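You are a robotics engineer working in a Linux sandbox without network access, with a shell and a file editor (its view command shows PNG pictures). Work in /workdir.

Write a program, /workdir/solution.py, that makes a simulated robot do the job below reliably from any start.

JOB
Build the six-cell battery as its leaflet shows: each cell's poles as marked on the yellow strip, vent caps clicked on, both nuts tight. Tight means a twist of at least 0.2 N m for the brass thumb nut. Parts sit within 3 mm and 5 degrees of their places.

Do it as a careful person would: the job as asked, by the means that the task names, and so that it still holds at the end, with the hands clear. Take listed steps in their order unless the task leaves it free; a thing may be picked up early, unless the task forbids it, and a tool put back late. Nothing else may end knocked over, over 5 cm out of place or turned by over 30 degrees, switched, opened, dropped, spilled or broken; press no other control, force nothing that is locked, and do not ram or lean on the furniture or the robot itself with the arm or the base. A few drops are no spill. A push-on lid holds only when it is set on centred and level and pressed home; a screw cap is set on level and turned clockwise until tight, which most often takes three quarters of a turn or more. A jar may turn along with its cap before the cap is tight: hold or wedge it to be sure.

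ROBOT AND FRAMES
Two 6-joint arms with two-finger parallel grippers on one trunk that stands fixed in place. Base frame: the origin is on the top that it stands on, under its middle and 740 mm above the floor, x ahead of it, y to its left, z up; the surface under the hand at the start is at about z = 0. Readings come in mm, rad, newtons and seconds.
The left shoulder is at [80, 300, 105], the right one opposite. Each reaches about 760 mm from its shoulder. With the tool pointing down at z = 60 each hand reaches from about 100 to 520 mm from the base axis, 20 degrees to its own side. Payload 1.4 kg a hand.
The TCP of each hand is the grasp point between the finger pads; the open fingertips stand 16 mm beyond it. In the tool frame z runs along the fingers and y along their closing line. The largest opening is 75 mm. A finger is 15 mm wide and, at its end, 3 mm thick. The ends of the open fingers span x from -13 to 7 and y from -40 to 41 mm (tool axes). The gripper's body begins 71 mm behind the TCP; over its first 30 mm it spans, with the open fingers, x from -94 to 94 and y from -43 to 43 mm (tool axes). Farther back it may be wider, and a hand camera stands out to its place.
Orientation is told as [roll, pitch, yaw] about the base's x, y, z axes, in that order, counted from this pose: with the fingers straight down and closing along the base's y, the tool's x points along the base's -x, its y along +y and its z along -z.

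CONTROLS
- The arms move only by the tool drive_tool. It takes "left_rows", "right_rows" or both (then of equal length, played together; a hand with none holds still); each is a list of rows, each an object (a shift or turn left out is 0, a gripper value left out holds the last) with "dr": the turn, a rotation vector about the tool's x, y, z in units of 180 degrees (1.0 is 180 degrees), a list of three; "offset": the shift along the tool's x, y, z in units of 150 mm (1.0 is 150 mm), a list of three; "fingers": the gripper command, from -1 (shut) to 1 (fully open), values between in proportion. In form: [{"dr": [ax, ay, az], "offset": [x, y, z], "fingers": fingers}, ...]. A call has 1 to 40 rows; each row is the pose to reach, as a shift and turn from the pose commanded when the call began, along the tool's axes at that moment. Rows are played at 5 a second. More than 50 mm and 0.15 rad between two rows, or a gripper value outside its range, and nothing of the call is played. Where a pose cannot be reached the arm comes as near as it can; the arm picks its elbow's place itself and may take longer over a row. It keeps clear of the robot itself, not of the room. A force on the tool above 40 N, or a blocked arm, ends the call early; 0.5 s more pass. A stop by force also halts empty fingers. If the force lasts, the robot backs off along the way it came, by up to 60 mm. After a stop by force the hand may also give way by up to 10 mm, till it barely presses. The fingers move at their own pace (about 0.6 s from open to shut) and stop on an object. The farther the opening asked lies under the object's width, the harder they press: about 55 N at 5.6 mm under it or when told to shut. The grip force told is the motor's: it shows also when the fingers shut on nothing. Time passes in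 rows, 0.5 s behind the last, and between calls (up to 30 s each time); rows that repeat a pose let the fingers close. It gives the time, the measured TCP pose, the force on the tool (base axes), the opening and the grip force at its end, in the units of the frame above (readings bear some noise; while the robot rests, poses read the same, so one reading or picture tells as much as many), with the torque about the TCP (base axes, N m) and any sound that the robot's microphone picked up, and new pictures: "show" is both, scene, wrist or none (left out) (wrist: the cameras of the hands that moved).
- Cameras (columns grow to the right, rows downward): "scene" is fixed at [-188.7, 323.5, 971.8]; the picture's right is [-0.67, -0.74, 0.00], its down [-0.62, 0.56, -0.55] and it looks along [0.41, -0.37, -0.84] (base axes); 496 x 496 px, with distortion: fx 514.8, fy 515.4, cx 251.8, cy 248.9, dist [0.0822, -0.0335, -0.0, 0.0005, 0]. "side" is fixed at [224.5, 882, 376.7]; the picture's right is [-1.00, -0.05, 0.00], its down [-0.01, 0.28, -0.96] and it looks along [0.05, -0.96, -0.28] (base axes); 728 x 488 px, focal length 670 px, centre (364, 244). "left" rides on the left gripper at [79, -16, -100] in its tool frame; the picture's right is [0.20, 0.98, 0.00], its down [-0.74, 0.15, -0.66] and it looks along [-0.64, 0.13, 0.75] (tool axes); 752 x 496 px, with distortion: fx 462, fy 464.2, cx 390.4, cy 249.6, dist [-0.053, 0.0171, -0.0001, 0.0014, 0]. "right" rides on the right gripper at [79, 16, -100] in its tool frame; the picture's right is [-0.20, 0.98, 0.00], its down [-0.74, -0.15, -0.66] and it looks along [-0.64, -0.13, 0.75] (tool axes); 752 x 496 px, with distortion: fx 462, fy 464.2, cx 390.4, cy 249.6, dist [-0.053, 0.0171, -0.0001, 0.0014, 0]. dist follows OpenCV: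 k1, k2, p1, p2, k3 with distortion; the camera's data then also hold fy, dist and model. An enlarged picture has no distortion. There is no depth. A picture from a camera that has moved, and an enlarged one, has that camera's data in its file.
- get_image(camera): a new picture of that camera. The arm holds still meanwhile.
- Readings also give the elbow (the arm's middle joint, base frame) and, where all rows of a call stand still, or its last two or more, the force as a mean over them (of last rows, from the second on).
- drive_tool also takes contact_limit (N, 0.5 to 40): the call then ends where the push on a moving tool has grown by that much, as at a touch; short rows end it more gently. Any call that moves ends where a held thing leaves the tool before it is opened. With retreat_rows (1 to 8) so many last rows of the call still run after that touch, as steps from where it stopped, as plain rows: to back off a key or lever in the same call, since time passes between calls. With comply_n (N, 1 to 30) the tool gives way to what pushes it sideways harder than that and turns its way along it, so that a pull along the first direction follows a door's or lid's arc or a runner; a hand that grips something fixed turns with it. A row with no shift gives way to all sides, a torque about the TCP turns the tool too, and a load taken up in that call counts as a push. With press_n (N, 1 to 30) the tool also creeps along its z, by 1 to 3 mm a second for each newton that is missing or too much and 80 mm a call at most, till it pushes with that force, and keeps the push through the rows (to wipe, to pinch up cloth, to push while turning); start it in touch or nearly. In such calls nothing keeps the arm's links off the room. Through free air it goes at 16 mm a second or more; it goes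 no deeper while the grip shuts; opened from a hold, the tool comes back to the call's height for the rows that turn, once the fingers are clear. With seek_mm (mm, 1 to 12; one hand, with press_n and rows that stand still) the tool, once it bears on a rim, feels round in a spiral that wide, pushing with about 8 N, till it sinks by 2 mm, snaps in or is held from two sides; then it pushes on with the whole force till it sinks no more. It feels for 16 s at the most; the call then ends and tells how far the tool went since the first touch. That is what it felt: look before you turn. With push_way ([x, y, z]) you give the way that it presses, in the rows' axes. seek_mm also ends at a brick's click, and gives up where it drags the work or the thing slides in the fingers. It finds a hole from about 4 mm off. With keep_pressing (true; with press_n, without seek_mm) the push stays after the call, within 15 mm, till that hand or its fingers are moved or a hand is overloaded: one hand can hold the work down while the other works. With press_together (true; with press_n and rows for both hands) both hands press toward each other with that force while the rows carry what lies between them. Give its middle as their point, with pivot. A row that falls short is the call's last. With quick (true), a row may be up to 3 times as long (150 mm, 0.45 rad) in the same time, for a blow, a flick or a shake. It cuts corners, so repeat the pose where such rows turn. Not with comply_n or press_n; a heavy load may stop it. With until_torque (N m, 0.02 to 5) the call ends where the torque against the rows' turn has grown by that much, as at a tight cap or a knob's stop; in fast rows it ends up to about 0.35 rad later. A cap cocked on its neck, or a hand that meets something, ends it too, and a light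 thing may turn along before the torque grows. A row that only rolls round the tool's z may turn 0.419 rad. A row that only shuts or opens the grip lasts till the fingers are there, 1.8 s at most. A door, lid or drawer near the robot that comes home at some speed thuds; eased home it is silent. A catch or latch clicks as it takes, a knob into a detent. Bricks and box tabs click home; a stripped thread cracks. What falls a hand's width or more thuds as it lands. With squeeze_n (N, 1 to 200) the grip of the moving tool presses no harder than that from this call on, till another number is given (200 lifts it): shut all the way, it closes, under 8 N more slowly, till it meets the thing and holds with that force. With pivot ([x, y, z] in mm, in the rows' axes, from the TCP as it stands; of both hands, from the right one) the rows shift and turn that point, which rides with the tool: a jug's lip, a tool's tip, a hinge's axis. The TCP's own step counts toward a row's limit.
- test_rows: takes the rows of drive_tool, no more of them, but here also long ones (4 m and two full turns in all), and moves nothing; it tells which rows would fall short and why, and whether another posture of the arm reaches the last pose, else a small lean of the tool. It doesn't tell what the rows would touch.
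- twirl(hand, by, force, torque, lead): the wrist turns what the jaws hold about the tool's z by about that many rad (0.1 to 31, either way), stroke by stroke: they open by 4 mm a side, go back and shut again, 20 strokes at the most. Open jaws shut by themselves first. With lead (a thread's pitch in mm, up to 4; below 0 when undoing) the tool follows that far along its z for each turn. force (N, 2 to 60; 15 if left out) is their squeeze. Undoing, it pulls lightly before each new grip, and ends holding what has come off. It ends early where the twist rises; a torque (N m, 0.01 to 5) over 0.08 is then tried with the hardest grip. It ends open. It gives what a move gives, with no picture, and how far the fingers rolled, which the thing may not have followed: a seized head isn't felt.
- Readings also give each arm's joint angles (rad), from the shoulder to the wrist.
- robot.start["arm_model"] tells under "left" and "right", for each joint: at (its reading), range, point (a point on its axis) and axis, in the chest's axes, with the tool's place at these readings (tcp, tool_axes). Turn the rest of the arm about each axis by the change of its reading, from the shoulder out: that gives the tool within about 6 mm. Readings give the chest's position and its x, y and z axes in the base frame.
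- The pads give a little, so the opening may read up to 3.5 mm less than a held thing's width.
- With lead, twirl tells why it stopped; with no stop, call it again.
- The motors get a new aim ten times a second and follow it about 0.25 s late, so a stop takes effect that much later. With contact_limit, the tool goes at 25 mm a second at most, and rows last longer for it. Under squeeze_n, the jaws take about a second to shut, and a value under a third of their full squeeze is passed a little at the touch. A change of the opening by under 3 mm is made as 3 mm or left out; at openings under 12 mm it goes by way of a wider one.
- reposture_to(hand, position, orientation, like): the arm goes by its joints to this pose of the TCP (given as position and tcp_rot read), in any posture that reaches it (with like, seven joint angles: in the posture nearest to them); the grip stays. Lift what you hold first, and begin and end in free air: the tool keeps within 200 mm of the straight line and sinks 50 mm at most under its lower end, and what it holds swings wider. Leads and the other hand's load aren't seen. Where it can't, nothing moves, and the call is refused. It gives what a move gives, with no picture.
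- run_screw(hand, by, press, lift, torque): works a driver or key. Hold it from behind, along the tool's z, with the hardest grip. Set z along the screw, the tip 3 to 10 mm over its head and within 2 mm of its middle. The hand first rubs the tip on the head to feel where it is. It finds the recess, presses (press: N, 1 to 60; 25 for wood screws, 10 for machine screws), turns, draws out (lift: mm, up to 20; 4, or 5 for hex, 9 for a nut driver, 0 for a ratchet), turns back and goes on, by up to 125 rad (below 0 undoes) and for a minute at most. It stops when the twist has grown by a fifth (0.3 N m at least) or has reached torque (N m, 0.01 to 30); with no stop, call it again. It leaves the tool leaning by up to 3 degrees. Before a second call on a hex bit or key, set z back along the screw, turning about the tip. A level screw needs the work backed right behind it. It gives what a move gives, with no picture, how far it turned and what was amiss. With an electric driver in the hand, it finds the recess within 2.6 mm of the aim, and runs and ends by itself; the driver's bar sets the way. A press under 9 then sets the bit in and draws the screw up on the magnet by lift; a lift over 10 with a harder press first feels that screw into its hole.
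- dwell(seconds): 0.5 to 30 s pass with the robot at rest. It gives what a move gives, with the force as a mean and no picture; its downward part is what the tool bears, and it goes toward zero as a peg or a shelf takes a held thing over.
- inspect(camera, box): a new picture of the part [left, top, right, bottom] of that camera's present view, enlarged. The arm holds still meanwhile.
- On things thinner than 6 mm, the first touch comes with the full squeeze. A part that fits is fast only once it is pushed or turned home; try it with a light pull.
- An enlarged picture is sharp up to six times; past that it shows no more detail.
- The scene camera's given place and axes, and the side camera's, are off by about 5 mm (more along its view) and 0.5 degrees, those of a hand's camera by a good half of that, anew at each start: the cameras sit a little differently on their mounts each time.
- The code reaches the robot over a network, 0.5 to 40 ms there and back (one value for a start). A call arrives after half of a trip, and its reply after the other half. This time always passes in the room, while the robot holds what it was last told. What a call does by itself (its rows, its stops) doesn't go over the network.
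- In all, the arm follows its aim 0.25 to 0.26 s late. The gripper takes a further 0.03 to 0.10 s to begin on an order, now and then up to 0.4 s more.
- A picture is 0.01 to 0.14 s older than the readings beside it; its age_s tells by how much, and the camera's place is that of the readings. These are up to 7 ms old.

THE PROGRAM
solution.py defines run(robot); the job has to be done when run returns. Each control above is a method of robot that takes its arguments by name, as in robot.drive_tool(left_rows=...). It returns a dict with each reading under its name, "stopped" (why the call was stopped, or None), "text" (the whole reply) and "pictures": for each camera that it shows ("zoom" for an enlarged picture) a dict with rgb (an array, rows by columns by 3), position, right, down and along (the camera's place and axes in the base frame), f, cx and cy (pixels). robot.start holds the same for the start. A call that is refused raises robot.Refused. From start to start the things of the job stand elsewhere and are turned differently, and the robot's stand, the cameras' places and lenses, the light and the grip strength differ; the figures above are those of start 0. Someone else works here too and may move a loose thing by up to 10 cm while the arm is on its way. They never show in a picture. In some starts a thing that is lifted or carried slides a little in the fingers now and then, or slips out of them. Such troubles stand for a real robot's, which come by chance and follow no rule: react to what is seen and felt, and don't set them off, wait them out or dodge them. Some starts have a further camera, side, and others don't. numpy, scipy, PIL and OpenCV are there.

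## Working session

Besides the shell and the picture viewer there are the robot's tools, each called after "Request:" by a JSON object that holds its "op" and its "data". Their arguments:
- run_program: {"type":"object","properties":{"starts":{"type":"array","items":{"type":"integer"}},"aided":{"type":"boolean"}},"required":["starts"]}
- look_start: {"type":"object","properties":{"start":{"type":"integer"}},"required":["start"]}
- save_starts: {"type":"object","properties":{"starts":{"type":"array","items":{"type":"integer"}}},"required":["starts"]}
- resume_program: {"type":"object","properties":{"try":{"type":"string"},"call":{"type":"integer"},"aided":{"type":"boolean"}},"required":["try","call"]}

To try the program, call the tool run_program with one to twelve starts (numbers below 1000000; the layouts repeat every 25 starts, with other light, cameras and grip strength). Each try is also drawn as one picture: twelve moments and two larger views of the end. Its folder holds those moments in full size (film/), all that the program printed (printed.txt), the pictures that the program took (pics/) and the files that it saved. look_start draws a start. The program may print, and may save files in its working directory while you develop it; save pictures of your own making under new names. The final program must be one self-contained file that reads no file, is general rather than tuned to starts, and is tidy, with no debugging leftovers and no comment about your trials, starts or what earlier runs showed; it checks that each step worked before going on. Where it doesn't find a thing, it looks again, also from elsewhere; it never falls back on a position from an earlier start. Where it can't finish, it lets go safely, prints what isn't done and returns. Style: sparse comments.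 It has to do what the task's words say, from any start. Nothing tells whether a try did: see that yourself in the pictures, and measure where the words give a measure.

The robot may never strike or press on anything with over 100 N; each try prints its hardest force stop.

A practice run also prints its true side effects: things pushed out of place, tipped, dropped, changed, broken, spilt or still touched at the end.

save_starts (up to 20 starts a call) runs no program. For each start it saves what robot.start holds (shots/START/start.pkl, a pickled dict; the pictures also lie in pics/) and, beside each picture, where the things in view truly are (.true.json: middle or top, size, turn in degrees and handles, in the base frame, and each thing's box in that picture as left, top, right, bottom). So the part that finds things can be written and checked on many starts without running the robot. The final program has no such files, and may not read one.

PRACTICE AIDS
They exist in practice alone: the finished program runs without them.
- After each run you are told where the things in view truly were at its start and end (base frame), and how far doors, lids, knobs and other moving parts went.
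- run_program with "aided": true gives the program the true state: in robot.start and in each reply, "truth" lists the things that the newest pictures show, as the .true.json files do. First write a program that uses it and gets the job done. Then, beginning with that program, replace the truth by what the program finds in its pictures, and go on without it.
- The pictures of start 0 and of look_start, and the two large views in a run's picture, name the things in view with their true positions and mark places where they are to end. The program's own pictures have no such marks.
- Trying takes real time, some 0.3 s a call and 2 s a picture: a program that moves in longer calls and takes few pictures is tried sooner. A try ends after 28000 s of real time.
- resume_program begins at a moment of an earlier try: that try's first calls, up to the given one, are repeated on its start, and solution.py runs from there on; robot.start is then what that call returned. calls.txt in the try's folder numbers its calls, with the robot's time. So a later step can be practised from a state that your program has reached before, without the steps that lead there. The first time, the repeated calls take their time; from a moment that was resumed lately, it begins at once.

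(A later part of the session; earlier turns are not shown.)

```bash
cd /workdir; cat src/30_view.py src/40_belief.py
```

```text
# ---------------------------------------------------------------- pictures

TABLE_RGB = np.array([200.0, 160, 100])
# Colours of each stuff once the table reads TABLE_RGB: log red/green, log green/blue, log brightness, and their spreads.
COLOURS = {
    WOOD: [(.215, .45, 0, .03, .06, .3)],
    BLUE: [(-.27, -.19, -.8, .09, .08, .45)],
    THREAD: [(.18, .26, -.8, .07, .08, .3), (.08, .13, -.3, .08, .09, .45)],
    RED: [(1.17, .22, -.45, .2, .13, .3), (.7, .12, -.25, .15, .08, .25), (.98, .38, -1.05, .13, .09, .2)],
    BLACK: [(.05, .08, -1.1, .05, .06, .33), (.17, .28, -1.3, .06, .1, .27)],
    CREAM: [(.07, .23, .2, .035, .05, .25), (.17, .39, -.1, .04, .06, .3)],
    STEEL: [(.08, .13, -.3, .08, .09, .45), (.2, .33, -.45, .06, .06, .25)],
    ORANGE: [(.76, 1.0, -.35, .07, .22, .3), (.58, .52, -.2, .07, .1, .25), (.87, .92, -1.1, .09, .14, .2)],
    COPPER: [(.6, .62, -.6, .1, .16, .3), (.37, .42, -.3, .06, .07, .35), (.75, .78, -1.2, .07, .1, .2)],
    YELLOW: [(.25, 1.6, -.2, .055, .3, .32), (.12, .9, .15, .035, .1, .15), (.35, 1.6, -.7, .05, .28, .25)],
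    BRASS: [(.35, 1.1, -.8, .08, .22, .4), (.24, .95, .1, .06, .13, .25), (.48, 1.45, -.65, .05, .18, .28)],
    CLEAR: [(.1, .22, 0, .04, .06, .3)],
    DARK: [(.15, .3, -1.4, .2, .4, .45)],
    MARK: [(1.1, .3, -.7, .25, .2, .35), (.15, .25, -1.5, .12, .2, .4)],
    PAPER: [(.03, .06, .2, .035, .05, .25)],
    FINGER: [(.13, .25, -1.15, .07, .12, .25)],
}


def tint(rgb):
    v = np.log(rgb + 10.0)
    return np.stack([v[..., 0] - v[..., 1], v[..., 1] - v[..., 2], np.log((rgb.mean(-1) + 10) / 163)], -1)


def colour_table():
    shades = tint(np.indices((64, 64, 80)).reshape(3, -1).T[:, ::-1] * 4 + 2.0).astype(np.float32)
    table = np.zeros((len(COLOURS), len(shades)), np.float32)
    for stuff, blobs in COLOURS.items():
        for blob in np.array(blobs, np.float32):
            far = (((shades - blob[:3]) / blob[3:]) ** 2).sum(1)
            table[stuff] = np.maximum(table[stuff], 1 / (1 + (far / 7) ** 3))
    return table, shades[:, 2].copy()


LIKENESS, BRIGHTNESS = colour_table()
SHADE = np.array([blobs[0][2] for blobs in COLOURS.values()], np.float32)


def table_colour(rgb, before):
    """The bare table's colour in a picture; the earlier value where too little of it shows."""
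    px = cv2.blur(rgb, (3, 3))[::6, ::6].reshape(-1, 3).astype(float)
    t = tint(px * (1 if before is None else TABLE_RGB / before))
    if before is None:
        near = (abs(t[:, 0] - 0.25) < 0.17) & (abs(t[:, 1] - 0.6) < 0.27)
        near &= t[:, 2] > np.percentile(t[near, 2] if near.any() else t[:, 2], 30)
    else:
        near = (abs(t[:, 0] - 0.22) < 0.06) & (abs(t[:, 1] - 0.47) < 0.12) & (t[:, 2] > -0.8)
    if near.mean() < 0.04:
        return TABLE_RGB if before is None else before
    return np.median(px[near], 0)


class View:
    """A picture without distortion, its colours levelled by the table's."""

    def __init__(self, shot, wood, fixed=False):
        rgb, self.fixed = np.ascontiguousarray(shot['rgb']), fixed
        self.given = pose(shot['position'], square(np.c_[shot['right'], shot['down'], shot['along']]))
        self.focal = np.array([shot['f'], shot.get('fy', shot['f'])])
        self.centre = np.array([shot['cx'], shot['cy']]) - 0.5
        self.size = np.array(rgb.shape[1::-1])
        self.clear = np.ones(rgb.shape[:2], np.uint8)
        if shot.get('dist') is not None:
            K = np.c_[np.r_[np.diag(self.focal), [[0, 0]]], np.r_[self.centre, 1]]
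            grid = cv2.initUndistortRectifyMap(K, np.array(shot['dist'], float), None, K, rgb.shape[1::-1], cv2.CV_32F)
            rgb = cv2.remap(rgb, *grid, cv2.INTER_CUBIC, borderMode=cv2.BORDER_REPLICATE)
            self.clear = cv2.remap(self.clear, *grid, cv2.INTER_NEAREST)
        self.clear[[0, 1, -2, -1]] = self.clear[:, [0, 1, -2, -1]] = 0
        self.wood = table_colour(rgb, wood)
        self.rgb = cv2.GaussianBlur(rgb.astype(np.float32) * np.float32(TABLE_RGB / self.wood), (0, 0), 0.7)
        c = np.minimum(self.rgb * 0.25, [79, 63, 63]).astype(np.int32)
        self.code = (c[..., 2] * 64 + c[..., 1]) * 80 + c[..., 0]

    def pixels(self, P):
        return P[..., :2] / np.maximum(P[..., 2:], 1) * self.focal + self.centre

    def rays(self, uv):
        x = (uv - self.centre) / self.focal
        return unit(np.concatenate([x, np.ones_like(x[..., :1])], -1))

    def at(self, layer, uv):
        u = np.clip(uv[..., 0] + 0.5, 0, self.size[0] - 1).astype(np.int32)
        v = np.clip(uv[..., 1] + 0.5, 0, self.size[1] - 1).astype(np.int32)
        return layer[v, u]

    def like(self, stuff):
        return LIKENESS[stuff][self.code]

    def hide(self, P, margin=0, layer=None):
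        """Takes the outline of these points (camera frame) out of the picture."""
        P = P[P[:, 2] > 8]
        if len(P) > 2:
            hull = cv2.convexHull(np.clip(self.pixels(P), -5000, 5000).astype(np.int32))
            layer = self.clear if layer is None else layer
            cv2.fillConvexPoly(layer, hull, 0)
            if margin:
                cv2.polylines(layer, [hull], True, 0, 2 * margin)

    def hide_balls(self, P, radii):
        for (u, v), z, r in zip(self.pixels(P), P[:, 2], radii):
            if z > 60 and abs(u) + abs(v) < 9000:
                cv2.circle(self.clear, (int(u), int(v)), int(r * self.focal[0] / z), 0, -1)

    def spots(self, weight, least):
        """Middles and areas of the patches where the weight is high."""
        _, _, stats, middles = cv2.connectedComponentsWithStats(np.uint8(weight > 0.5) & self.clear)
        big = np.nonzero(stats[1:, 4] >= least)[0] + 1
        return middles[big], stats[big, 4]


# ---------------------------------------------------------------- fitting a shape to a picture

RANDOM = np.random.default_rng(0).standard_normal((1500, 6))


class Outline:
    """The edge points of a part that a camera can see. T and the others' poses are in the camera's frame."""

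    def __init__(self, view, shape, T, others, most=260, cut=True):
        eye = inv(T)[:3, 3]
        P, along, out, inner, outer = shape.outline(eye)
        self.whole = len(P)
        Pc = move(T, P)
        keep = np.nonzero((Pc[:, 2] > 25) & (view.at(view.clear, view.pixels(Pc)) >= cut))[0]
        if len(keep) > 2 * most:
            keep = keep[np.argsort(RANDOM[keep % 1500, 0])[:2 * most]]
        P, along, out, inner, outer, Pc = (a[keep] for a in (P, along, out, inner, outer, Pc))
        far = norm(Pc)
        gap = np.maximum(2 * far / view.focal[0], 0.5)[:, None] * (out @ T[:3, :3].T)
        rays = unit(np.r_[Pc, Pc + gap])
        depth, stuff = shape.cast(eye, rays @ T[:3, :3])
        hidden = depth[:len(P)] < far - 1.5
        for other, To in others:
            middle = move(To, other.middle)
            if (norm(np.cross(rays, middle)) < other.size).any():
                d, s = other.cast(inv(To)[:3, 3], rays @ To[:3, :3], 0)
                hidden |= np.minimum(d[:len(P)], d[len(P):]) < far - 1.5
                depth, stuff = np.minimum(d, depth), np.where(d < depth, s, stuff)
        behind = np.where(np.isfinite(depth), stuff, WOOD)[len(P):]
        seen = np.nonzero(~hidden)[0]
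        self.share = len(seen) / max(len(P), 1) * min(1, len(P) / min(self.whole, 2 * most))
        seen = seen[np.argsort(RANDOM[seen, 1])[:most]]
        self.P, self.along, self.out, self.inner = P[seen], along[seen], out[seen], inner[seen]
        self.outer = np.where(outer < 0, behind, outer)[seen]

    def project(self, view, T):
        """Pixels, outward normals in the picture, and the pixels' change per nudge of the part."""
        Pc, R = move(T, self.P), T[:3, :3]
        z = np.maximum(Pc[:, 2], 10)[:, None, None]
        D = (R[:2] - Pc[:, :2, None] / z * R[2]) * view.focal[:, None] / z
        t = (D @ self.along[:, :, None])[..., 0]
        n = unit(t[:, ::-1] * [1, -1])
        n *= np.sign((n * (D @ self.out[:, :, None])[..., 0]).sum(1))[:, None]
        return view.pixels(Pc), n, np.concatenate([D, np.cross(self.P[:, None], D)], 2)

    def match(self, view, uv, n, width):
        """How well the colours on both sides of the edges agree with the part's, for many placings at once."""
        inside, outside = view.at(view.code, uv - min(width, 3) * n), view.at(view.code, uv + width * n)
        a = LIKENESS[self.inner, inside]
        step = a - LIKENESS[self.inner, outside]
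        step += 0.5 * (LIKENESS[self.outer, outside] - LIKENESS[self.outer, inside])
        drop = np.clip(SHADE[self.inner] - SHADE[self.outer], -1, 1)
        step += drop * np.clip(1.5 * (BRIGHTNESS[inside] - BRIGHTNESS[outside]), -0.7, 0.7)
        weight = np.where(np.isin(self.inner, (CREAM, STEEL, CLEAR)), 0.5, 1)
        return (np.where(view.at(view.clear, uv), 0.6 * a + step, 0.6) * weight).mean(-1)

    def edges(self, view, uv, n, reach):
        """Where along each normal the picture has a fitting edge, and how sure that is."""
        s = np.arange(-reach - 2, reach + 2.01, 0.5)
        grid = (uv[:, None] + s[:, None] * n[:, None]).astype(np.float32)
        rgb = cv2.remap(view.rgb, grid, None, cv2.INTER_LINEAR, borderMode=cv2.BORDER_REPLICATE)
        d = rgb[:, 3:] - rgb[:, :-3]
        slope = norm(d + 1.2 * (d - d.mean(-1, keepdims=True)))
        slope = (slope[:, 1:] + slope[:, :-1]) / 2
        left, mid, right = slope[:, 1:-3], slope[:, 2:-2], slope[:, 3:-1]
        strength = (mid / (rgb[:, 4:-4].mean(-1) + 25)) ** 2
        like = LIKENESS[self.inner[:, None], view.at(view.code, grid)]
        differs = (self.inner != self.outer)[:, None]
        sure = strength / (strength + 0.012) * (0.2 + 0.8 * like[:, :-8]) * (1 - 0.5 * differs * like[:, 8:])
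        sure *= (mid >= left) & (mid > right) & (view.at(view.clear, grid[:, 4:-4]) > 0)
        k = np.arange(len(uv)), np.argmax(sure * np.exp(-(s[4:-4] / reach) ** 2), 1)
        bend = np.maximum(2 * mid[k] - left[k] - right[k], 1e-6)
        return s[4:-4][k[1]] + np.clip(0.25 * (right[k] - left[k]) / bend, -0.3, 0.3), sure[k], like[k]


def search(view, line, T, cov):
    """The likeliest nudge by the colours alone, from draws that close in on it."""
    uv, n, J = line.project(view, T)
    info, mean, size = np.linalg.inv(cov), np.zeros(6), np.ptp(uv, axis=0).min()
    for count in (1500, 600, 400, 400, 400, 400):
        blur = np.sqrt(np.einsum('nij,jk,nik->n', J, cov, J).mean() / 2)
        if blur < 1.3:
            break
        draws = mean + 1.3 * np.r_[[[0] * 6], RANDOM[:count]] @ np.linalg.cholesky(cov).T
        spots = np.float32(uv) + (np.float32(draws) @ np.float32(J.reshape(-1, 6).T)).reshape(len(draws), -1, 2)
        score = line.match(view, spots, np.float32(n), np.clip(0.4 * blur, 1.5, max(size / 5, 1.5)))
        best = draws[np.argsort(((draws @ info) * draws).sum(1) * 0.006 - score)[:25]]
        share = unit(np.arange(25.0, 0, -1)) ** 2
        mean = share @ best
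        cov = 0.8 * (best - mean).T * share @ (best - mean) + 0.06 * cov
    return mean


class Fit:
    """A part's pose in a picture, from a guess T and its covariance. shift is the nudge from the guess."""

    def __init__(self, view, shape, T, cov, others=()):
        self.T, self.shift, self.info, self.score, self.count, self.share = T, np.zeros(6), np.zeros((6, 6)), 0, 0, 0
        self.surprise = 0
        line = Outline(view, shape, T, others, 150)
        if len(line.P) < 12:
            return
        prior, self.shift = np.linalg.inv(cov), search(view, line, T, cov)
        for reach in (6, 4, 3, 2, 2):
            self.T = T @ nudge(self.shift)
            if reach > 2:
                line = Outline(view, shape, self.T, others)
            self.count, self.share = len(line.P), line.share
            if self.count < 12:
                return
            uv, n, J = line.project(view, self.T)
            off, sure, like = line.edges(view, uv, n, reach)
            J, step = (n[:, None] @ J)[:, 0], np.zeros(6)
            for _ in range(4):
                miss = off - J @ step
                w = sure / (1 + (miss / (0.3 * reach)) ** 2) * min(1, 60 / self.count) / 0.4
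                self.info = J.T * w @ J
                step = np.linalg.solve(self.info + prior, J.T @ (w * off) - prior @ self.shift)
            self.shift = self.shift + step
        self.T, self.line, self.hit = T @ nudge(self.shift), line, np.minimum(2 * sure, 1) * (abs(miss) < 1.2)
        self.score = (self.hit * (0.3 + 0.7 * like)).mean()
        self.surprise = self.shift @ prior @ self.shift


# ---------------------------------------------------------------- what is believed, and how firmly

class Guess:
    """A pose, and how a nudge of it follows from the belief's unknowns."""

    def __init__(self, T, A):
        self.T, self.A = T, A

    def __matmul__(self, other):
        if isinstance(other, Guess):
            return Guess(self.T @ other.T, adjoint(inv(other.T)) @ self.A + other.A)
        return Guess(self.T @ other, adjoint(inv(other)) @ self.A)

    def inv(self):
        return Guess(inv(self.T), -adjoint(self.T) @ self.A)


class Belief:
    """A Kalman filter over the cameras' places, the arms' errors and the parts' poses."""
    SIZE = 300

    def __init__(self):
        self.P, self.unknowns, self.free = np.zeros((self.SIZE, self.SIZE)), [], list(range(self.SIZE))

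    def cov(self, guess):
        return guess.A @ self.P @ guess.A.T

    def learn(self, guess, shift, info, blur):
        """Takes in a fit that was made under the guess's covariance plus blur."""
        gain = self.P @ guess.A.T
        S = guess.A @ gain + blur
        step = gain @ np.linalg.solve(S, shift)
        self.P -= gain @ np.linalg.solve(np.eye(len(S)) + info @ S, info) @ gain.T
        self.P = (self.P + self.P.T) / 2
        for unknown in self.unknowns:
            unknown.shift(step[unknown.at])

    def measure(self, guess, miss, noise):
        """Takes in a direct reading of what the guess's rows stand for."""
        S, info = self.cov(guess) + 1e-6 * np.eye(len(miss)), np.diag(np.asarray(noise, float) ** -2)
        self.learn(guess, S @ np.linalg.solve(S + np.linalg.inv(info), miss), info, 1e-6 * np.eye(len(miss)))


class Numbers:
    def __init__(self, belief, cov):
        self.belief, self.value = belief, np.zeros(len(cov))
        self.at, belief.free = belief.free[:len(cov)], belief.free[len(cov):]
        self.A = np.eye(belief.SIZE)[self.at]
        belief.unknowns.append(self)
        self.loosen(cov)

    def shift(self, step):
        self.value = self.value + step

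    def loosen(self, cov):
        self.belief.P[np.ix_(self.at, self.at)] += cov

    def fade(self, keep):
        self.belief.P[self.at] *= keep
        self.belief.P[:, self.at] *= keep
        self.value = self.value * keep

    def drop(self):
        self.fade(0)
        self.belief.unknowns.remove(self)
        self.belief.free = self.belief.free + self.at


class Frame(Numbers):
    def __init__(self, belief, T, cov):
        super().__init__(belief, cov)
        self.T = T

    def shift(self, step):
        self.T = self.T @ nudge(step)

    def guess(self):
        return Guess(self.T, self.A)

    def become(self, guess):
        P = self.belief.P
        P[self.at] = guess.A @ P
        P[:, self.at] = P @ guess.A.T
        self.T = pose(guess.T[:3, 3], square(guess.T[:3, :3]))

    def restart(self, T, cov):
        self.fade(0)
        self.loosen(cov)
        self.T = T
```

```bash
cd /workdir; cat src/50_arm.py src/60_world.py
```

```text
# ---------------------------------------------------------------- one arm

PARK = np.array([0, -0.9, 2.1, 1.3, 0, 0])


class Arm:
    """Where an arm truly is, as learnt from pictures, and how far its joints trail their commands."""
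    STIFF = np.array([80, 80, 80, 10, 10, 10]) * 1000.0
    SLACK = spread(0.5, 0.15)
    MIDDLE = np.array([0, 0.2, 1.3, 1.1, 0, 0])

    def __init__(self, belief, start, name):
        self.name, self.side = name, 1 if name == 'left' else -1
        self.chain = Chain(start['arm_model'][name], start['chest position'])
        self.stand = Frame(belief, pose(self.chain.base), spread((6, 6, 3), (0.7, 0.7, 0.3)))
        self.bend = Numbers(belief, np.diag(np.r_[0.008, 0.008, 0.008, 0.04, 0.04, 0.05, [0.004] * 6] ** 2))
        self.tip = Frame(belief, np.eye(4), spread((0.4, 0.4, 1), 0.15))
        self.slack = Frame(belief, np.eye(4), self.SLACK)
        self.mount = Frame(belief, camera_mount(self.side), spread(2.6, 0.25))
        self.body = hand_balls(self.side)
        self.band = np.array([6, 15, 14, 13, 11, 10]) * 1e-3
        self.bias = np.zeros(6)
        self.q, self.held, self.opening, self.gripped = None, None, 75.0, 0.0
        self.read(start)
        self.aimed, self.rest, self.perched = self.q.copy(), PARK, [PARK]

    def read(self, reply):
        get = lambda key: reply[f'{self.name}_{key}']
        roll, pitch, yaw = get('tcp_rot')
        q = self.chain.solve(pose(get('position'), spin(2, yaw) @ spin(1, pitch) @ spin(0, roll) @ DOWN))[0]
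        rough = self.chain.joints(get('joint angles'))
        q = q if abs(q - rough).max() < 0.02 else rough
        if self.q is not None and abs(q - self.q).max() > 2e-4:
            keep = np.exp(-norm(q - self.q) / 0.6 - 0.15)
            self.slack.fade(keep)
            self.slack.T = nudge(keep * nudge_of(self.slack.T))
            self.slack.loosen((1 - keep ** 2) * self.SLACK)
        self.q, self.width = q, get('grip_width')
        self.force, self.torque = np.array(get('wrist_force')), np.array(get('wrist_torque'))

    def bent(self, q):
        return self.bend.value[:6] + self.bend.value[6:] * (q - self.MIDDLE)

    def links(self, q):
        points, T = self.chain.links(q + self.bent(q))
        stand = self.stand.T @ pose(-self.chain.base)
        return move(stand, points), stand @ T @ self.tip.T @ self.slack.T

    def where(self, q=None):
        return self.links(self.q if q is None else q)[1]

    def solve(self, T):
        q, room = self.chain.solve(pose(self.chain.base) @ inv(self.stand.T) @ T @ inv(self.tip.T @ self.slack.T))
        inside = self.chain.room(q)
        q = q - self.bent(q)
        return q, np.minimum(self.chain.room(q), np.where(room < inside, room, 9))

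    def guess(self):
        q = self.q + self.bent(self.q)
        J = self.chain.jacobian(q)
        joints = Guess(self.chain.tool(q), np.c_[J, J * (self.q - self.MIDDLE)] @ self.bend.A)
        return self.stand.guess() @ pose(-self.chain.base) @ joints @ self.tip.guess() @ self.slack.guess()

    def camera(self):
        return self.guess() @ self.mount.guess()

    def balls(self, q, opening):
        """Balls that fill the hand and then the arm, for each row of joint angles: middles and radii."""
        q = np.atleast_2d(q)
        points, T = self.links(q)
        hand = np.vstack([FINGER_BALLS, FINGER_BALLS * (1, -1, 1, 1), self.body])
        spreading = np.repeat([Y, -Y, 0 * Y], [len(FINGER_BALLS), len(FINGER_BALLS), len(self.body)], 0)
        shoulder, elbow, wrist, knuckle = points[:, :, None]
        ahead = lambda a: (spin(2, q[:, 0]) @ spin(1, a) @ -X)[:, None]
        crank, motor = elbow + 60 * ahead(q[:, 1] + q[:, 2]), ahead(q[:, 1:4].sum(1))
        t = np.linspace(0, 1, 6)[:, None]
        parts = [carry(T, hand[:, :3] + np.reshape(opening, (-1, 1, 1)) / 2 * spreading), knuckle + 62 * motor,
                 (2 * knuckle + wrist) / 3 + 35 * motor, crank + t * (wrist - crank), shoulder + t * (elbow - shoulder)]
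        return np.concatenate(parts, 1), np.r_[hand[:, 3], 39, 40, 46, 40, 38, 38, 38, 43, 45, 38, 35, 35, 38, 44]

    def strain(self, q, force, point=np.zeros(3)):
        """How far the commands must lead the joints for a force (N, base axes) at a point of the tool."""
        local = self.chain.tool(q)[:3, :3].T @ force
        return self.chain.jacobian(q).T @ np.r_[local, np.cross(point, local)] / self.STIFF

    def sag(self, q):
        if self.held is None:
            return self.bias
        return self.bias + self.strain(q, Z * WEIGHT[self.held.kind], move(self.held.T, self.held.shape.middle))

    def commands(self, Q):
        """Commands that lead a run of joint angles by each joint's friction."""
        lead, rows = np.clip(self.aimed - self.q - self.sag(self.q), -self.band, self.band), []
        for before, q in zip([self.q, *Q], Q):
            lead = np.clip(lead + 4 * (q - before), -self.band, self.band)
            rows.append(q + self.sag(q) + lead)
        return np.array(rows)

    def learn_friction(self, moved):
        way = np.sign(moved) * (abs(moved) > 0.003)
        miss = np.clip(self.aimed - self.q - self.sag(self.q) - way * self.band, -0.012, 0.012) * abs(way)
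        self.bias = self.bias + 0.3 * miss
        self.band = np.clip(self.band + 0.12 * way * miss, 0.003, 0.03)

    def rows(self, C):
        here = inv(self.chain.tool(self.aimed))
        steps = [nudge_of(here @ T) for T in self.chain.tool(C)]
        fingers = float(np.clip(self.opening / 37.5 - 1, -1, 1))
        return [dict(offset=(s[:3] / 150).tolist(), dr=(s[3:] / np.pi).tolist(), fingers=fingers) for s in steps]

    def lengths(self, Q):
        """The way along rows of joint angles, counted in rows at full speed."""
        T = self.chain.tool(Q)
        cos = (np.einsum('nij,nij->n', T[1:, :3, :3], T[:-1, :3, :3]) - 1) / 2
        mm, rad = norm(np.diff(T[:, :3, 3], axis=0)), np.arccos(np.clip(cos, -1, 1))
        return np.r_[0, np.cumsum(np.maximum.reduce([mm / 42, rad / 0.13, abs(np.diff(Q, axis=0)).max(1) / 0.17]))]

    def dense(self, Q, step):
        Q = np.vstack([np.linspace(a, b, 6, endpoint=False) for a, b in zip(Q, Q[1:])] + [Q[-1]])
        s = self.lengths(Q)
        return between(np.linspace(0, s[-1], 2 + int(s[-1] / step)), s, Q)

    def paced(self, Q, speed):
        """A path from here, cut into rows, gentle at both ends."""
        Q = self.dense(np.vstack([self.q, Q]), 0.05)
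        s = self.lengths(Q)
        for n in range(2, 999):
            steps = np.minimum(np.minimum(0.3 * np.arange(1, n + 1), 0.1 * 1.8 ** np.arange(n)[::-1]), speed)
            if steps.sum() >= s[-1]:
                return between(np.cumsum(steps) * s[-1] / steps.sum(), s, Q)

    def playable(self, C):
        """Commands with rows put in where a step is too long."""
        C = np.vstack([self.aimed, C])
        counts = 1 + (np.diff(self.lengths(C)) / 1.12).astype(int)
        return np.vstack([np.linspace(a, b, n + 1)[1:] for a, b, n in zip(C, C[1:], counts)])

    def levelled(self, Q):
        """A path with the wrist turned so that the held part stays as upright as at its ends."""
        v = spin(2, Q[:, 5]) @ (DOWN @ self.held.T[:3, 2])
        pitch = np.pi - np.arctan2(v[:, 0], norm(v[:, 1:])) - Q[:, 1] - Q[:, 2]
        level = np.clip(np.c_[pitch, np.arctan2(v[:, 1], v[:, 2])], self.chain.low[3:5] + 0.05, self.chain.high[3:5] - 0.05)
        ends = (Q[:, 3:5] - level)[[0, -1]]
        return np.c_[Q[:, :3], level + np.linspace(*ends, len(Q)), Q[:, 5]]

    def column(self, parts, grasps, rises):
        """Joint angles that hold parts at heights over their poses, leaning outward as little as reach demands.

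        Returns the angles and the leans (inf: out of reach), by part and height."""
        T = np.repeat((parts @ grasps)[:, None], len(rises), 1)
        T[..., 2, 3] += rises
        pivot = parts[:, None, :3, 3] + np.outer(rises, Z)
        out = T[..., :3, 3] - T[..., :3, :3] @ self.chain.TIP - self.chain.base
        facing = spin(2, np.arctan2(out[..., 1], out[..., 0]))
        Q, leans = np.zeros(T.shape[:2] + (6,)), np.full(T.shape[:2], np.inf)
        for angle in np.r_[0:12:1.5, 12:50:3] * DEG:
            left = np.isinf(leans)
            if left.any():
                R, Tl = facing[left] @ turn(-Y * angle) @ facing[left].swapaxes(1, 2), T[left]
                Tl[:, :3, 3] -= pivot[left]
                Tl[:, :3] = R @ Tl[:, :3]
                Tl[:, :3, 3] += pivot[left]
                Q[left], room = self.solve(Tl)
                leans[left] = np.where(room > 0.035, angle, np.inf)
        return Q, leans


# ---------------------------------------------------------------- the table and what stands on it

COUNT = dict(leaflet=1, carrier=1, cell=6, cover=1, link=5, cap=6, nut=2)
WEIGHT = dict(cell=1.5, cover=0.8, link=0.2, cap=0.02, nut=0.5)
# To find a part: its telling stuff, the least area of that (mm2), turns to try, how far to look round it, in what steps.
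CLUES = dict(leaflet=(PAPER, 9000, np.arange(-24, 25, 8), (70, 130), 14), carrier=(BLUE, 2500, np.arange(0, 180, 8), (100, 20), 10),
             cell=(RED, 120, np.arange(0, 360, 20), (8, 8), 4), cover=(BLACK, 450, np.arange(0, 180, 9), (30, 6), 6),
             link=(ORANGE, 90, np.arange(0, 180, 15), (5, 5), 2.5), cap=(YELLOW, 60, [0], (4, 4), 2),
             nut=(BRASS, 100, [0], (8, 8), 2))


def corners(box):
    return np.array([(x, y, z) for x in box[[0, 3]] for y in box[[1, 4]] for z in box[[2, 5]]])


def resting(mm, deg):
    return spread((*np.broadcast_to(mm, 2), 0.05), (0.05, 0.05, deg))


class Thing(Frame):
    """A part. Its pose counts from its holder: a hand, another part, or (None) the table."""

    def __init__(self, belief, kind, T, cov):
        super().__init__(belief, T, cov)
        self.kind, self.shape, self.holder, self.lost, self.fit = kind, SHAPES[kind], None, False, None
        self.failures = self.moves = 0

    def guess(self):
        return super().guess() if self.holder is None else self.holder.guess() @ super().guess()

    def where(self):
        return self.T if self.holder is None else self.holder.where() @ self.T

    def pass_to(self, holder):
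        self.become(self.guess() if holder is None else holder.guess().inv() @ self.guess())
        self.holder = holder


class Floor:
    """Which squares of the table have been seen bare, or covered by something that is no part."""
    STEP, ORIGIN = 10.0, np.array([-90.0, -900])

    def __init__(self):
        self.grid = np.dstack([np.moveaxis(np.indices((88, 180)), 0, -1) * self.STEP + self.ORIGIN, np.zeros((88, 180))])
        self.votes, self.searched = np.zeros((88, 180)), np.zeros((2, 88, 180))
        self.lo, self.hi = np.array([-999, -440.0]), np.array([600, 440.0])
        self.survey()

    def at(self, layer, P):
        i = np.clip(np.rint((P[..., :2] - self.ORIGIN) / self.STEP), 0, np.array(layer.shape) - 1).astype(int)
        return layer[i[..., 0], i[..., 1]]

    def inside(self, mm):
        return ((self.grid[..., :2] > self.lo + mm) & (self.grid[..., :2] < self.hi - mm)).all(-1)

    def near(self, thing, mm):
        P = move(inv(thing.where()), self.grid)[..., :2]
        return norm(np.maximum(abs(P - thing.shape.middle[:2]) - (thing.shape.hi - thing.shape.lo)[:2] / 2, 0)) < mm

    def take(self, view, eye, unhidden):
        P = move(inv(eye), self.grid)
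        uv, coarse = view.pixels(P), norm(P) / view.focal[0]
        seen = (P[..., 2] > 30) & (view.at(unhidden, uv) > 0) & (norm(P) < 4 * eye[2, 3]) & (coarse < 6)
        t = tint(view.at(view.rgb, uv))
        wood = (abs(t[..., 0] - 0.225) < 0.06) & (abs(t[..., 1] - 0.47) < 0.115) & (t[..., 2] > -1.1)
        self.votes = np.clip(self.votes + seen * np.where(wood, 1.5, -1), -2, 3)
        free = cv2.erode(unhidden, np.ones((15, 15)))
        for searched, height in zip(self.searched, (10, LID)):
            P = move(inv(eye), self.grid + height * Z)
            sharp = np.clip(1.9 - norm(P) / view.focal[0], 0, 1) * np.clip(2 * (eye[2, 3] - height) / norm(P), 0, 1)
            searched += (P[..., 2] > 30) * view.at(free, view.pixels(P)) * sharp

    def survey(self):
        """The table's bounds, beyond which walls may stand, and the heights to keep above."""
        bare = cv2.morphologyEx(np.uint8(self.votes > 0), cv2.MORPH_OPEN, np.ones((3, 3)))
        _, patch, stats, _ = cv2.connectedComponentsWithStats(cv2.dilate(bare, np.ones((7, 7))))
        bare = bare & (stats[patch, 4] > 500)
        if bare.sum() > 500:
            xs, ys = np.nonzero(bare.sum(1) > 7)[0], np.nonzero(bare.sum(0) > 7)[0]
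            self.lo[1], self.hi = min(self.grid[0, ys[0], 1] - 4, -440), np.maximum(self.grid[xs[-1], ys[-1], :2] + 4, (600, 440))
        covered = np.uint8(self.inside(15) & (self.votes < 0) & (self.grid[..., 0] > 180))
        solid = cv2.morphologyEx(covered, cv2.MORPH_OPEN, np.ones((5, 5)))
        self.height = np.where(solid, 100 + 20 * cv2.distanceTransform(solid, cv2.DIST_L2, 3), 0)
        self.apart = np.minimum(cv2.distanceTransform(1 - solid, cv2.DIST_L2, 5), 99) * self.STEP - 5
        self.height = cv2.dilate(self.height, np.ones((9, 9)))


class World:
    def __init__(self, belief):
        self.belief, self.things, self.floor = belief, [], Floor()
        self.strip, self.marks = 0.0, np.zeros((2, 6))
        self.scales = {kind: Numbers(belief, np.eye(1) * (0.15 / shape.size) ** 2) for kind, shape in SHAPES.items()}
        self.scales['link'].shift(0.008)

    def all(self, kind):
        return [t for t in self.things if t.kind == kind and not t.lost]

    def loose(self, kind):
        return [t for t in self.all(kind) if t.holder is None]

    def missing(self):
        return [kind for kind, count in COUNT.items() if len(self.all(kind)) < count]

    def shown(self):
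        return [t for t in self.things if not t.lost and not getattr(t.holder, 'lost', False)]

    def forget(self, thing):
        thing.lost = True
        self.floor.searched[:, self.floor.near(thing, 110)] = 0
        if thing.kind != 'carrier':
            self.things.remove(thing)
            thing.drop()

    def others(self, eye, but=None):
        return [(t.shape, inv(eye) @ t.where()) for t in self.shown() if t is not but]

    def fit(self, view, camera, thing, extra=0):
        eye = camera()
        guess = eye.inv() @ thing.guess()
        sight, scale = move(guess.T, thing.shape.key), self.scales[thing.kind]
        far, ray = norm(sight), np.r_[sight @ guess.T[:3, :3], 0, 0, 0]
        guess = Guess(pose(scale.value * sight) @ guess.T, guess.A + np.outer(ray, scale.A))
        blur = spread(far / 900, 0.08 + far / 3000) + np.outer(ray, ray) * (0.2 * far / view.focal[0] / thing.shape.size) ** 2
        fit = Fit(view, thing.shape, guess.T, self.belief.cov(guess) + blur + extra, self.others(eye.T, thing))
        fit.guess, fit.blur = guess, blur
        fit.good = fit.count >= 20 and fit.surprise < 40 and fit.score > min(0.42 + 0.006 * fit.surprise, 0.52)
        return fit

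    def accept(self, thing, fit):
        self.belief.learn(fit.guess, fit.shift, fit.info, fit.blur)
        thing.fit = fit

    def see(self, view, camera, most=9, wanted=()):
        """Fits the known things that show. Returns those that fitted and those that are plainly not there."""
        eye, sizes = inv(camera().T), {}
        for thing in self.shown():
            thing.fit = None
            uv = view.pixels(move(eye @ thing.where(), thing.shape.edges[::5, :3]))
            shows = view.at(view.clear, uv) > 0
            if (shows.mean() > 0.1 or thing in wanted and shows.sum() > 3) and (thing.kind != 'leaflet' or view.fixed):
                sizes[thing] = norm(np.ptp(uv[shows], axis=0)) * (1.5 if thing.kind == 'carrier' else 1)
        chosen = sorted(sizes, key=lambda t: (t not in wanted, -sizes[t]))[:most]
        good, failed = [], []
        for thing in sorted(chosen, key=lambda t: (t.kind == 'leaflet', -sizes[t])):
            if sizes[thing] > 14:
                fit = self.fit(view, camera, thing)
                (good if fit.good else failed).append(thing)
                if fit.good:
                    self.accept(thing, fit)
        gone = []
        for thing in failed:
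            fit = self.fit(view, camera, thing)
            if not fit.good and fit.share > 0.3 and not isinstance(thing.holder, Thing):
                wider = resting(7, 8 if thing.shape.size < 100 else 3) if thing.holder is None else spread(3, 8)
                wide = self.fit(view, camera, thing, wider)
                if wide.good and wide.score > max(0.6, fit.score + 0.1):
                    thing.loosen(wider)
                    fit = wide
            if fit.good:
                self.accept(thing, fit)
                good.append(thing)
            elif fit.share > 0.5 and fit.score < 0.36 and sizes[thing] > 20:
                gone.append(thing)
        return good, gone

    def find(self, view, camera, kinds):
        """Looks for parts that aren't known yet, wherever their colour shows."""
        found = []
        for kind in kinds:
            stuff, least = CLUES[kind][:2]
            weight = view.like(stuff)
            if kind in ('leaflet', 'carrier'):
                weight = cv2.morphologyEx(weight, cv2.MORPH_CLOSE, np.ones((5, 5)))
            for uv, area in sorted(zip(*view.spots(weight, 12)), key=lambda spot: -spot[1])[:14]:
                eye, ray = camera().T, view.rays(uv)
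                down = -(eye[:3, :3] @ ray)[2]
                far = (eye[2, 3] - SHAPES[kind].key[2]) / max(down, 1e-3)
                place, area = move(eye, ray * far), area * (far / view.focal[0]) ** 2
                if down < 0.25 or far < 40 or area < least or norm(place[:2]) > 950 or place[0] > 740:
                    continue
                if kind != 'leaflet' and (far > 1.6 * view.focal[0] * (1 + SHAPES[kind].size / 40) or area > 25 * least):
                    continue
                hits = [shape.cast(inv(T)[:3, 3], ray[None] @ T[:3, :3], -1.5) for shape, T in self.others(eye)]
                if any(d[0] < far + (400 if s[0] == stuff else 8) for d, s in hits):
                    continue
                thing = self.try_out(view, camera, kind, place)
                if thing:
                    found.append(thing)
                    if COUNT[kind] == 1:
                        break
        return found

    def try_out(self, view, camera, kind, place):
        shape, (yaws, reach, step) = SHAPES[kind], CLUES[kind][2:]
        eye = camera().T
        near = [(s, T) for s, T in self.others(eye) if norm(np.cross(unit(move(inv(eye), place)), move(T, s.middle))) < s.size + shape.size]
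        shifts = np.mgrid[-reach[0]:reach[0] + 1:step, -reach[1]:reach[1] + 1:step].reshape(2, -1).T
        rest, tries = pose(R=turn(Y * 29 * DEG * (kind == 'leaflet'))), []
        for yaw in yaws:
            T = flat(0, 0, yaw * DEG)
            T[:2, 3] = (place - move(T @ rest, shape.key))[:2]
            line = Outline(view, shape, inv(eye) @ T @ rest, near, 100, cut=False)
            if len(line.P) > 15:
                uv, n, _ = line.project(view, inv(eye) @ T @ rest)
                spots = view.pixels(move(inv(eye) @ T, move(rest, line.P) + np.c_[shifts, 0 * shifts[:, 0]][:, None]))
                score = line.match(view, spots, n, max(1.5, 0.6 * step * view.focal[0] / norm(place - eye[:3, 3])))
                tries += [(score[i], T @ flat(*shifts[i]) @ rest) for i in np.argsort(-score)[:1 + (shape.size > 100)]]
        cov = resting(1.2 * step, 0.6 * np.diff(yaws)[0] if len(yaws) > 1 else 0.1)
        if kind == 'leaflet':
            cov = adjoint(inv(rest)) @ (cov + spread(0, (0, 1, 0))) @ adjoint(inv(rest)).T
        thing, best = Thing(self.belief, kind, np.eye(4), cov), None
        tries = [T for score, T in sorted(tries, key=lambda t: -t[0])[:3 if shape.size > 100 else 2] if score > 0.4]
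        while tries:
            thing.T = tries.pop(0)
            fit = self.fit(view, camera, thing)
            if fit.good and fit.share > 0.45 and fit.score > (best[0].score + 0.01 if best else 0.62):
                best = fit, thing.T
                if kind == 'carrier':
                    tries += [eye @ fit.T @ flat(k * PITCH, 0) for k in (-1, 1)]
        if best is None:
            return thing.drop()
        fit, thing.T = best
        self.accept(thing, fit)
        return self.enter(thing)

    def enter(self, thing):
        """Adds a newly found part; a known one that it overlaps must have been moved."""
        around = self.floor.near(thing, 15 + 0.6 * min(thing.shape.hi[2], 110))
        self.floor.votes[around] = np.maximum(self.floor.votes[around], 0)
        same = [t for t in self.things if t.kind == thing.kind]
        if same and thing.kind == 'carrier':
            flip = flat(0, 0, np.pi * (same[0].T[:2, 0] @ thing.T[:2, 0] < 0))
            same[0].become(thing.guess() @ flip)
            same[0].lost, same[0].fit = False, thing.fit
            thing.drop()
            return same[0]
        stale = sorted((t for t in same if t.holder is None and t.fit is None), key=lambda t: norm(t.T[:2, 3] - thing.T[:2, 3]))
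        if stale and (len(same) > COUNT[thing.kind] or norm(stale[0].T[:2, 3] - thing.T[:2, 3]) < 0.9 * min(thing.shape.hi - thing.shape.lo)):
            self.forget(stale[0])
        self.things.append(thing)
        return thing

    def map(self, view, eye):
        unhidden = view.clear.copy()
        for thing in self.shown():
            T, shape = inv(eye) @ thing.where(), thing.shape
            for box in shape.hull if thing.kind in ('carrier', 'cover') else [np.r_[shape.lo, shape.hi]]:
                view.hide(move(T, corners(box)), 3, unhidden)
        self.floor.take(view, eye, unhidden)
        self.floor.survey()

    def read_strip(self, view, eye, carrier):
        """Counts on which long side the yellow strip shows, and which of its marks are red."""
        ring = 7.6 * np.array([(1, 0, 1), (1, 0, -1), (-1, 0, 1), (-1, 0, -1)]) / 2 ** 0.5
        xs = (np.arange(6) - 2.5) * PITCH
        for k, side in enumerate((-1, 1)):
            marks = np.c_[xs, np.full(6, 31.6 * side), np.full(6, 25.3)]
            P = move(inv(eye) @ carrier.where(), marks[:, None] + np.r_[ring, 16 * np.array([X, -X])])
            rays = unit(P).reshape(-1, 3)
            depth = np.min([s.cast(inv(T)[:3, 3], rays @ T[:3, :3])[0] for s, T in self.others(eye)], 0).reshape(6, 6)
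            facing = -side * unit(P) @ (inv(eye) @ carrier.where())[:3, 1]
            uv = view.pixels(P)
            shows = (depth > norm(P) - 2) & (view.at(view.clear, uv) > 0) & (facing * view.focal[0] / norm(P) > 0.2)
            t = tint(view.at(view.rgb, uv))
            yellow = shows * np.clip((t[..., 1] - 0.5) * 4, -1, 1)
            self.strip -= side * yellow[:, 4:].sum()
            self.marks[k] += (shows * np.clip((t[..., 0] - 0.5) * 4, -1, 1))[:, :4].sum(1) * (yellow[:, 4:].sum() > 0)
```

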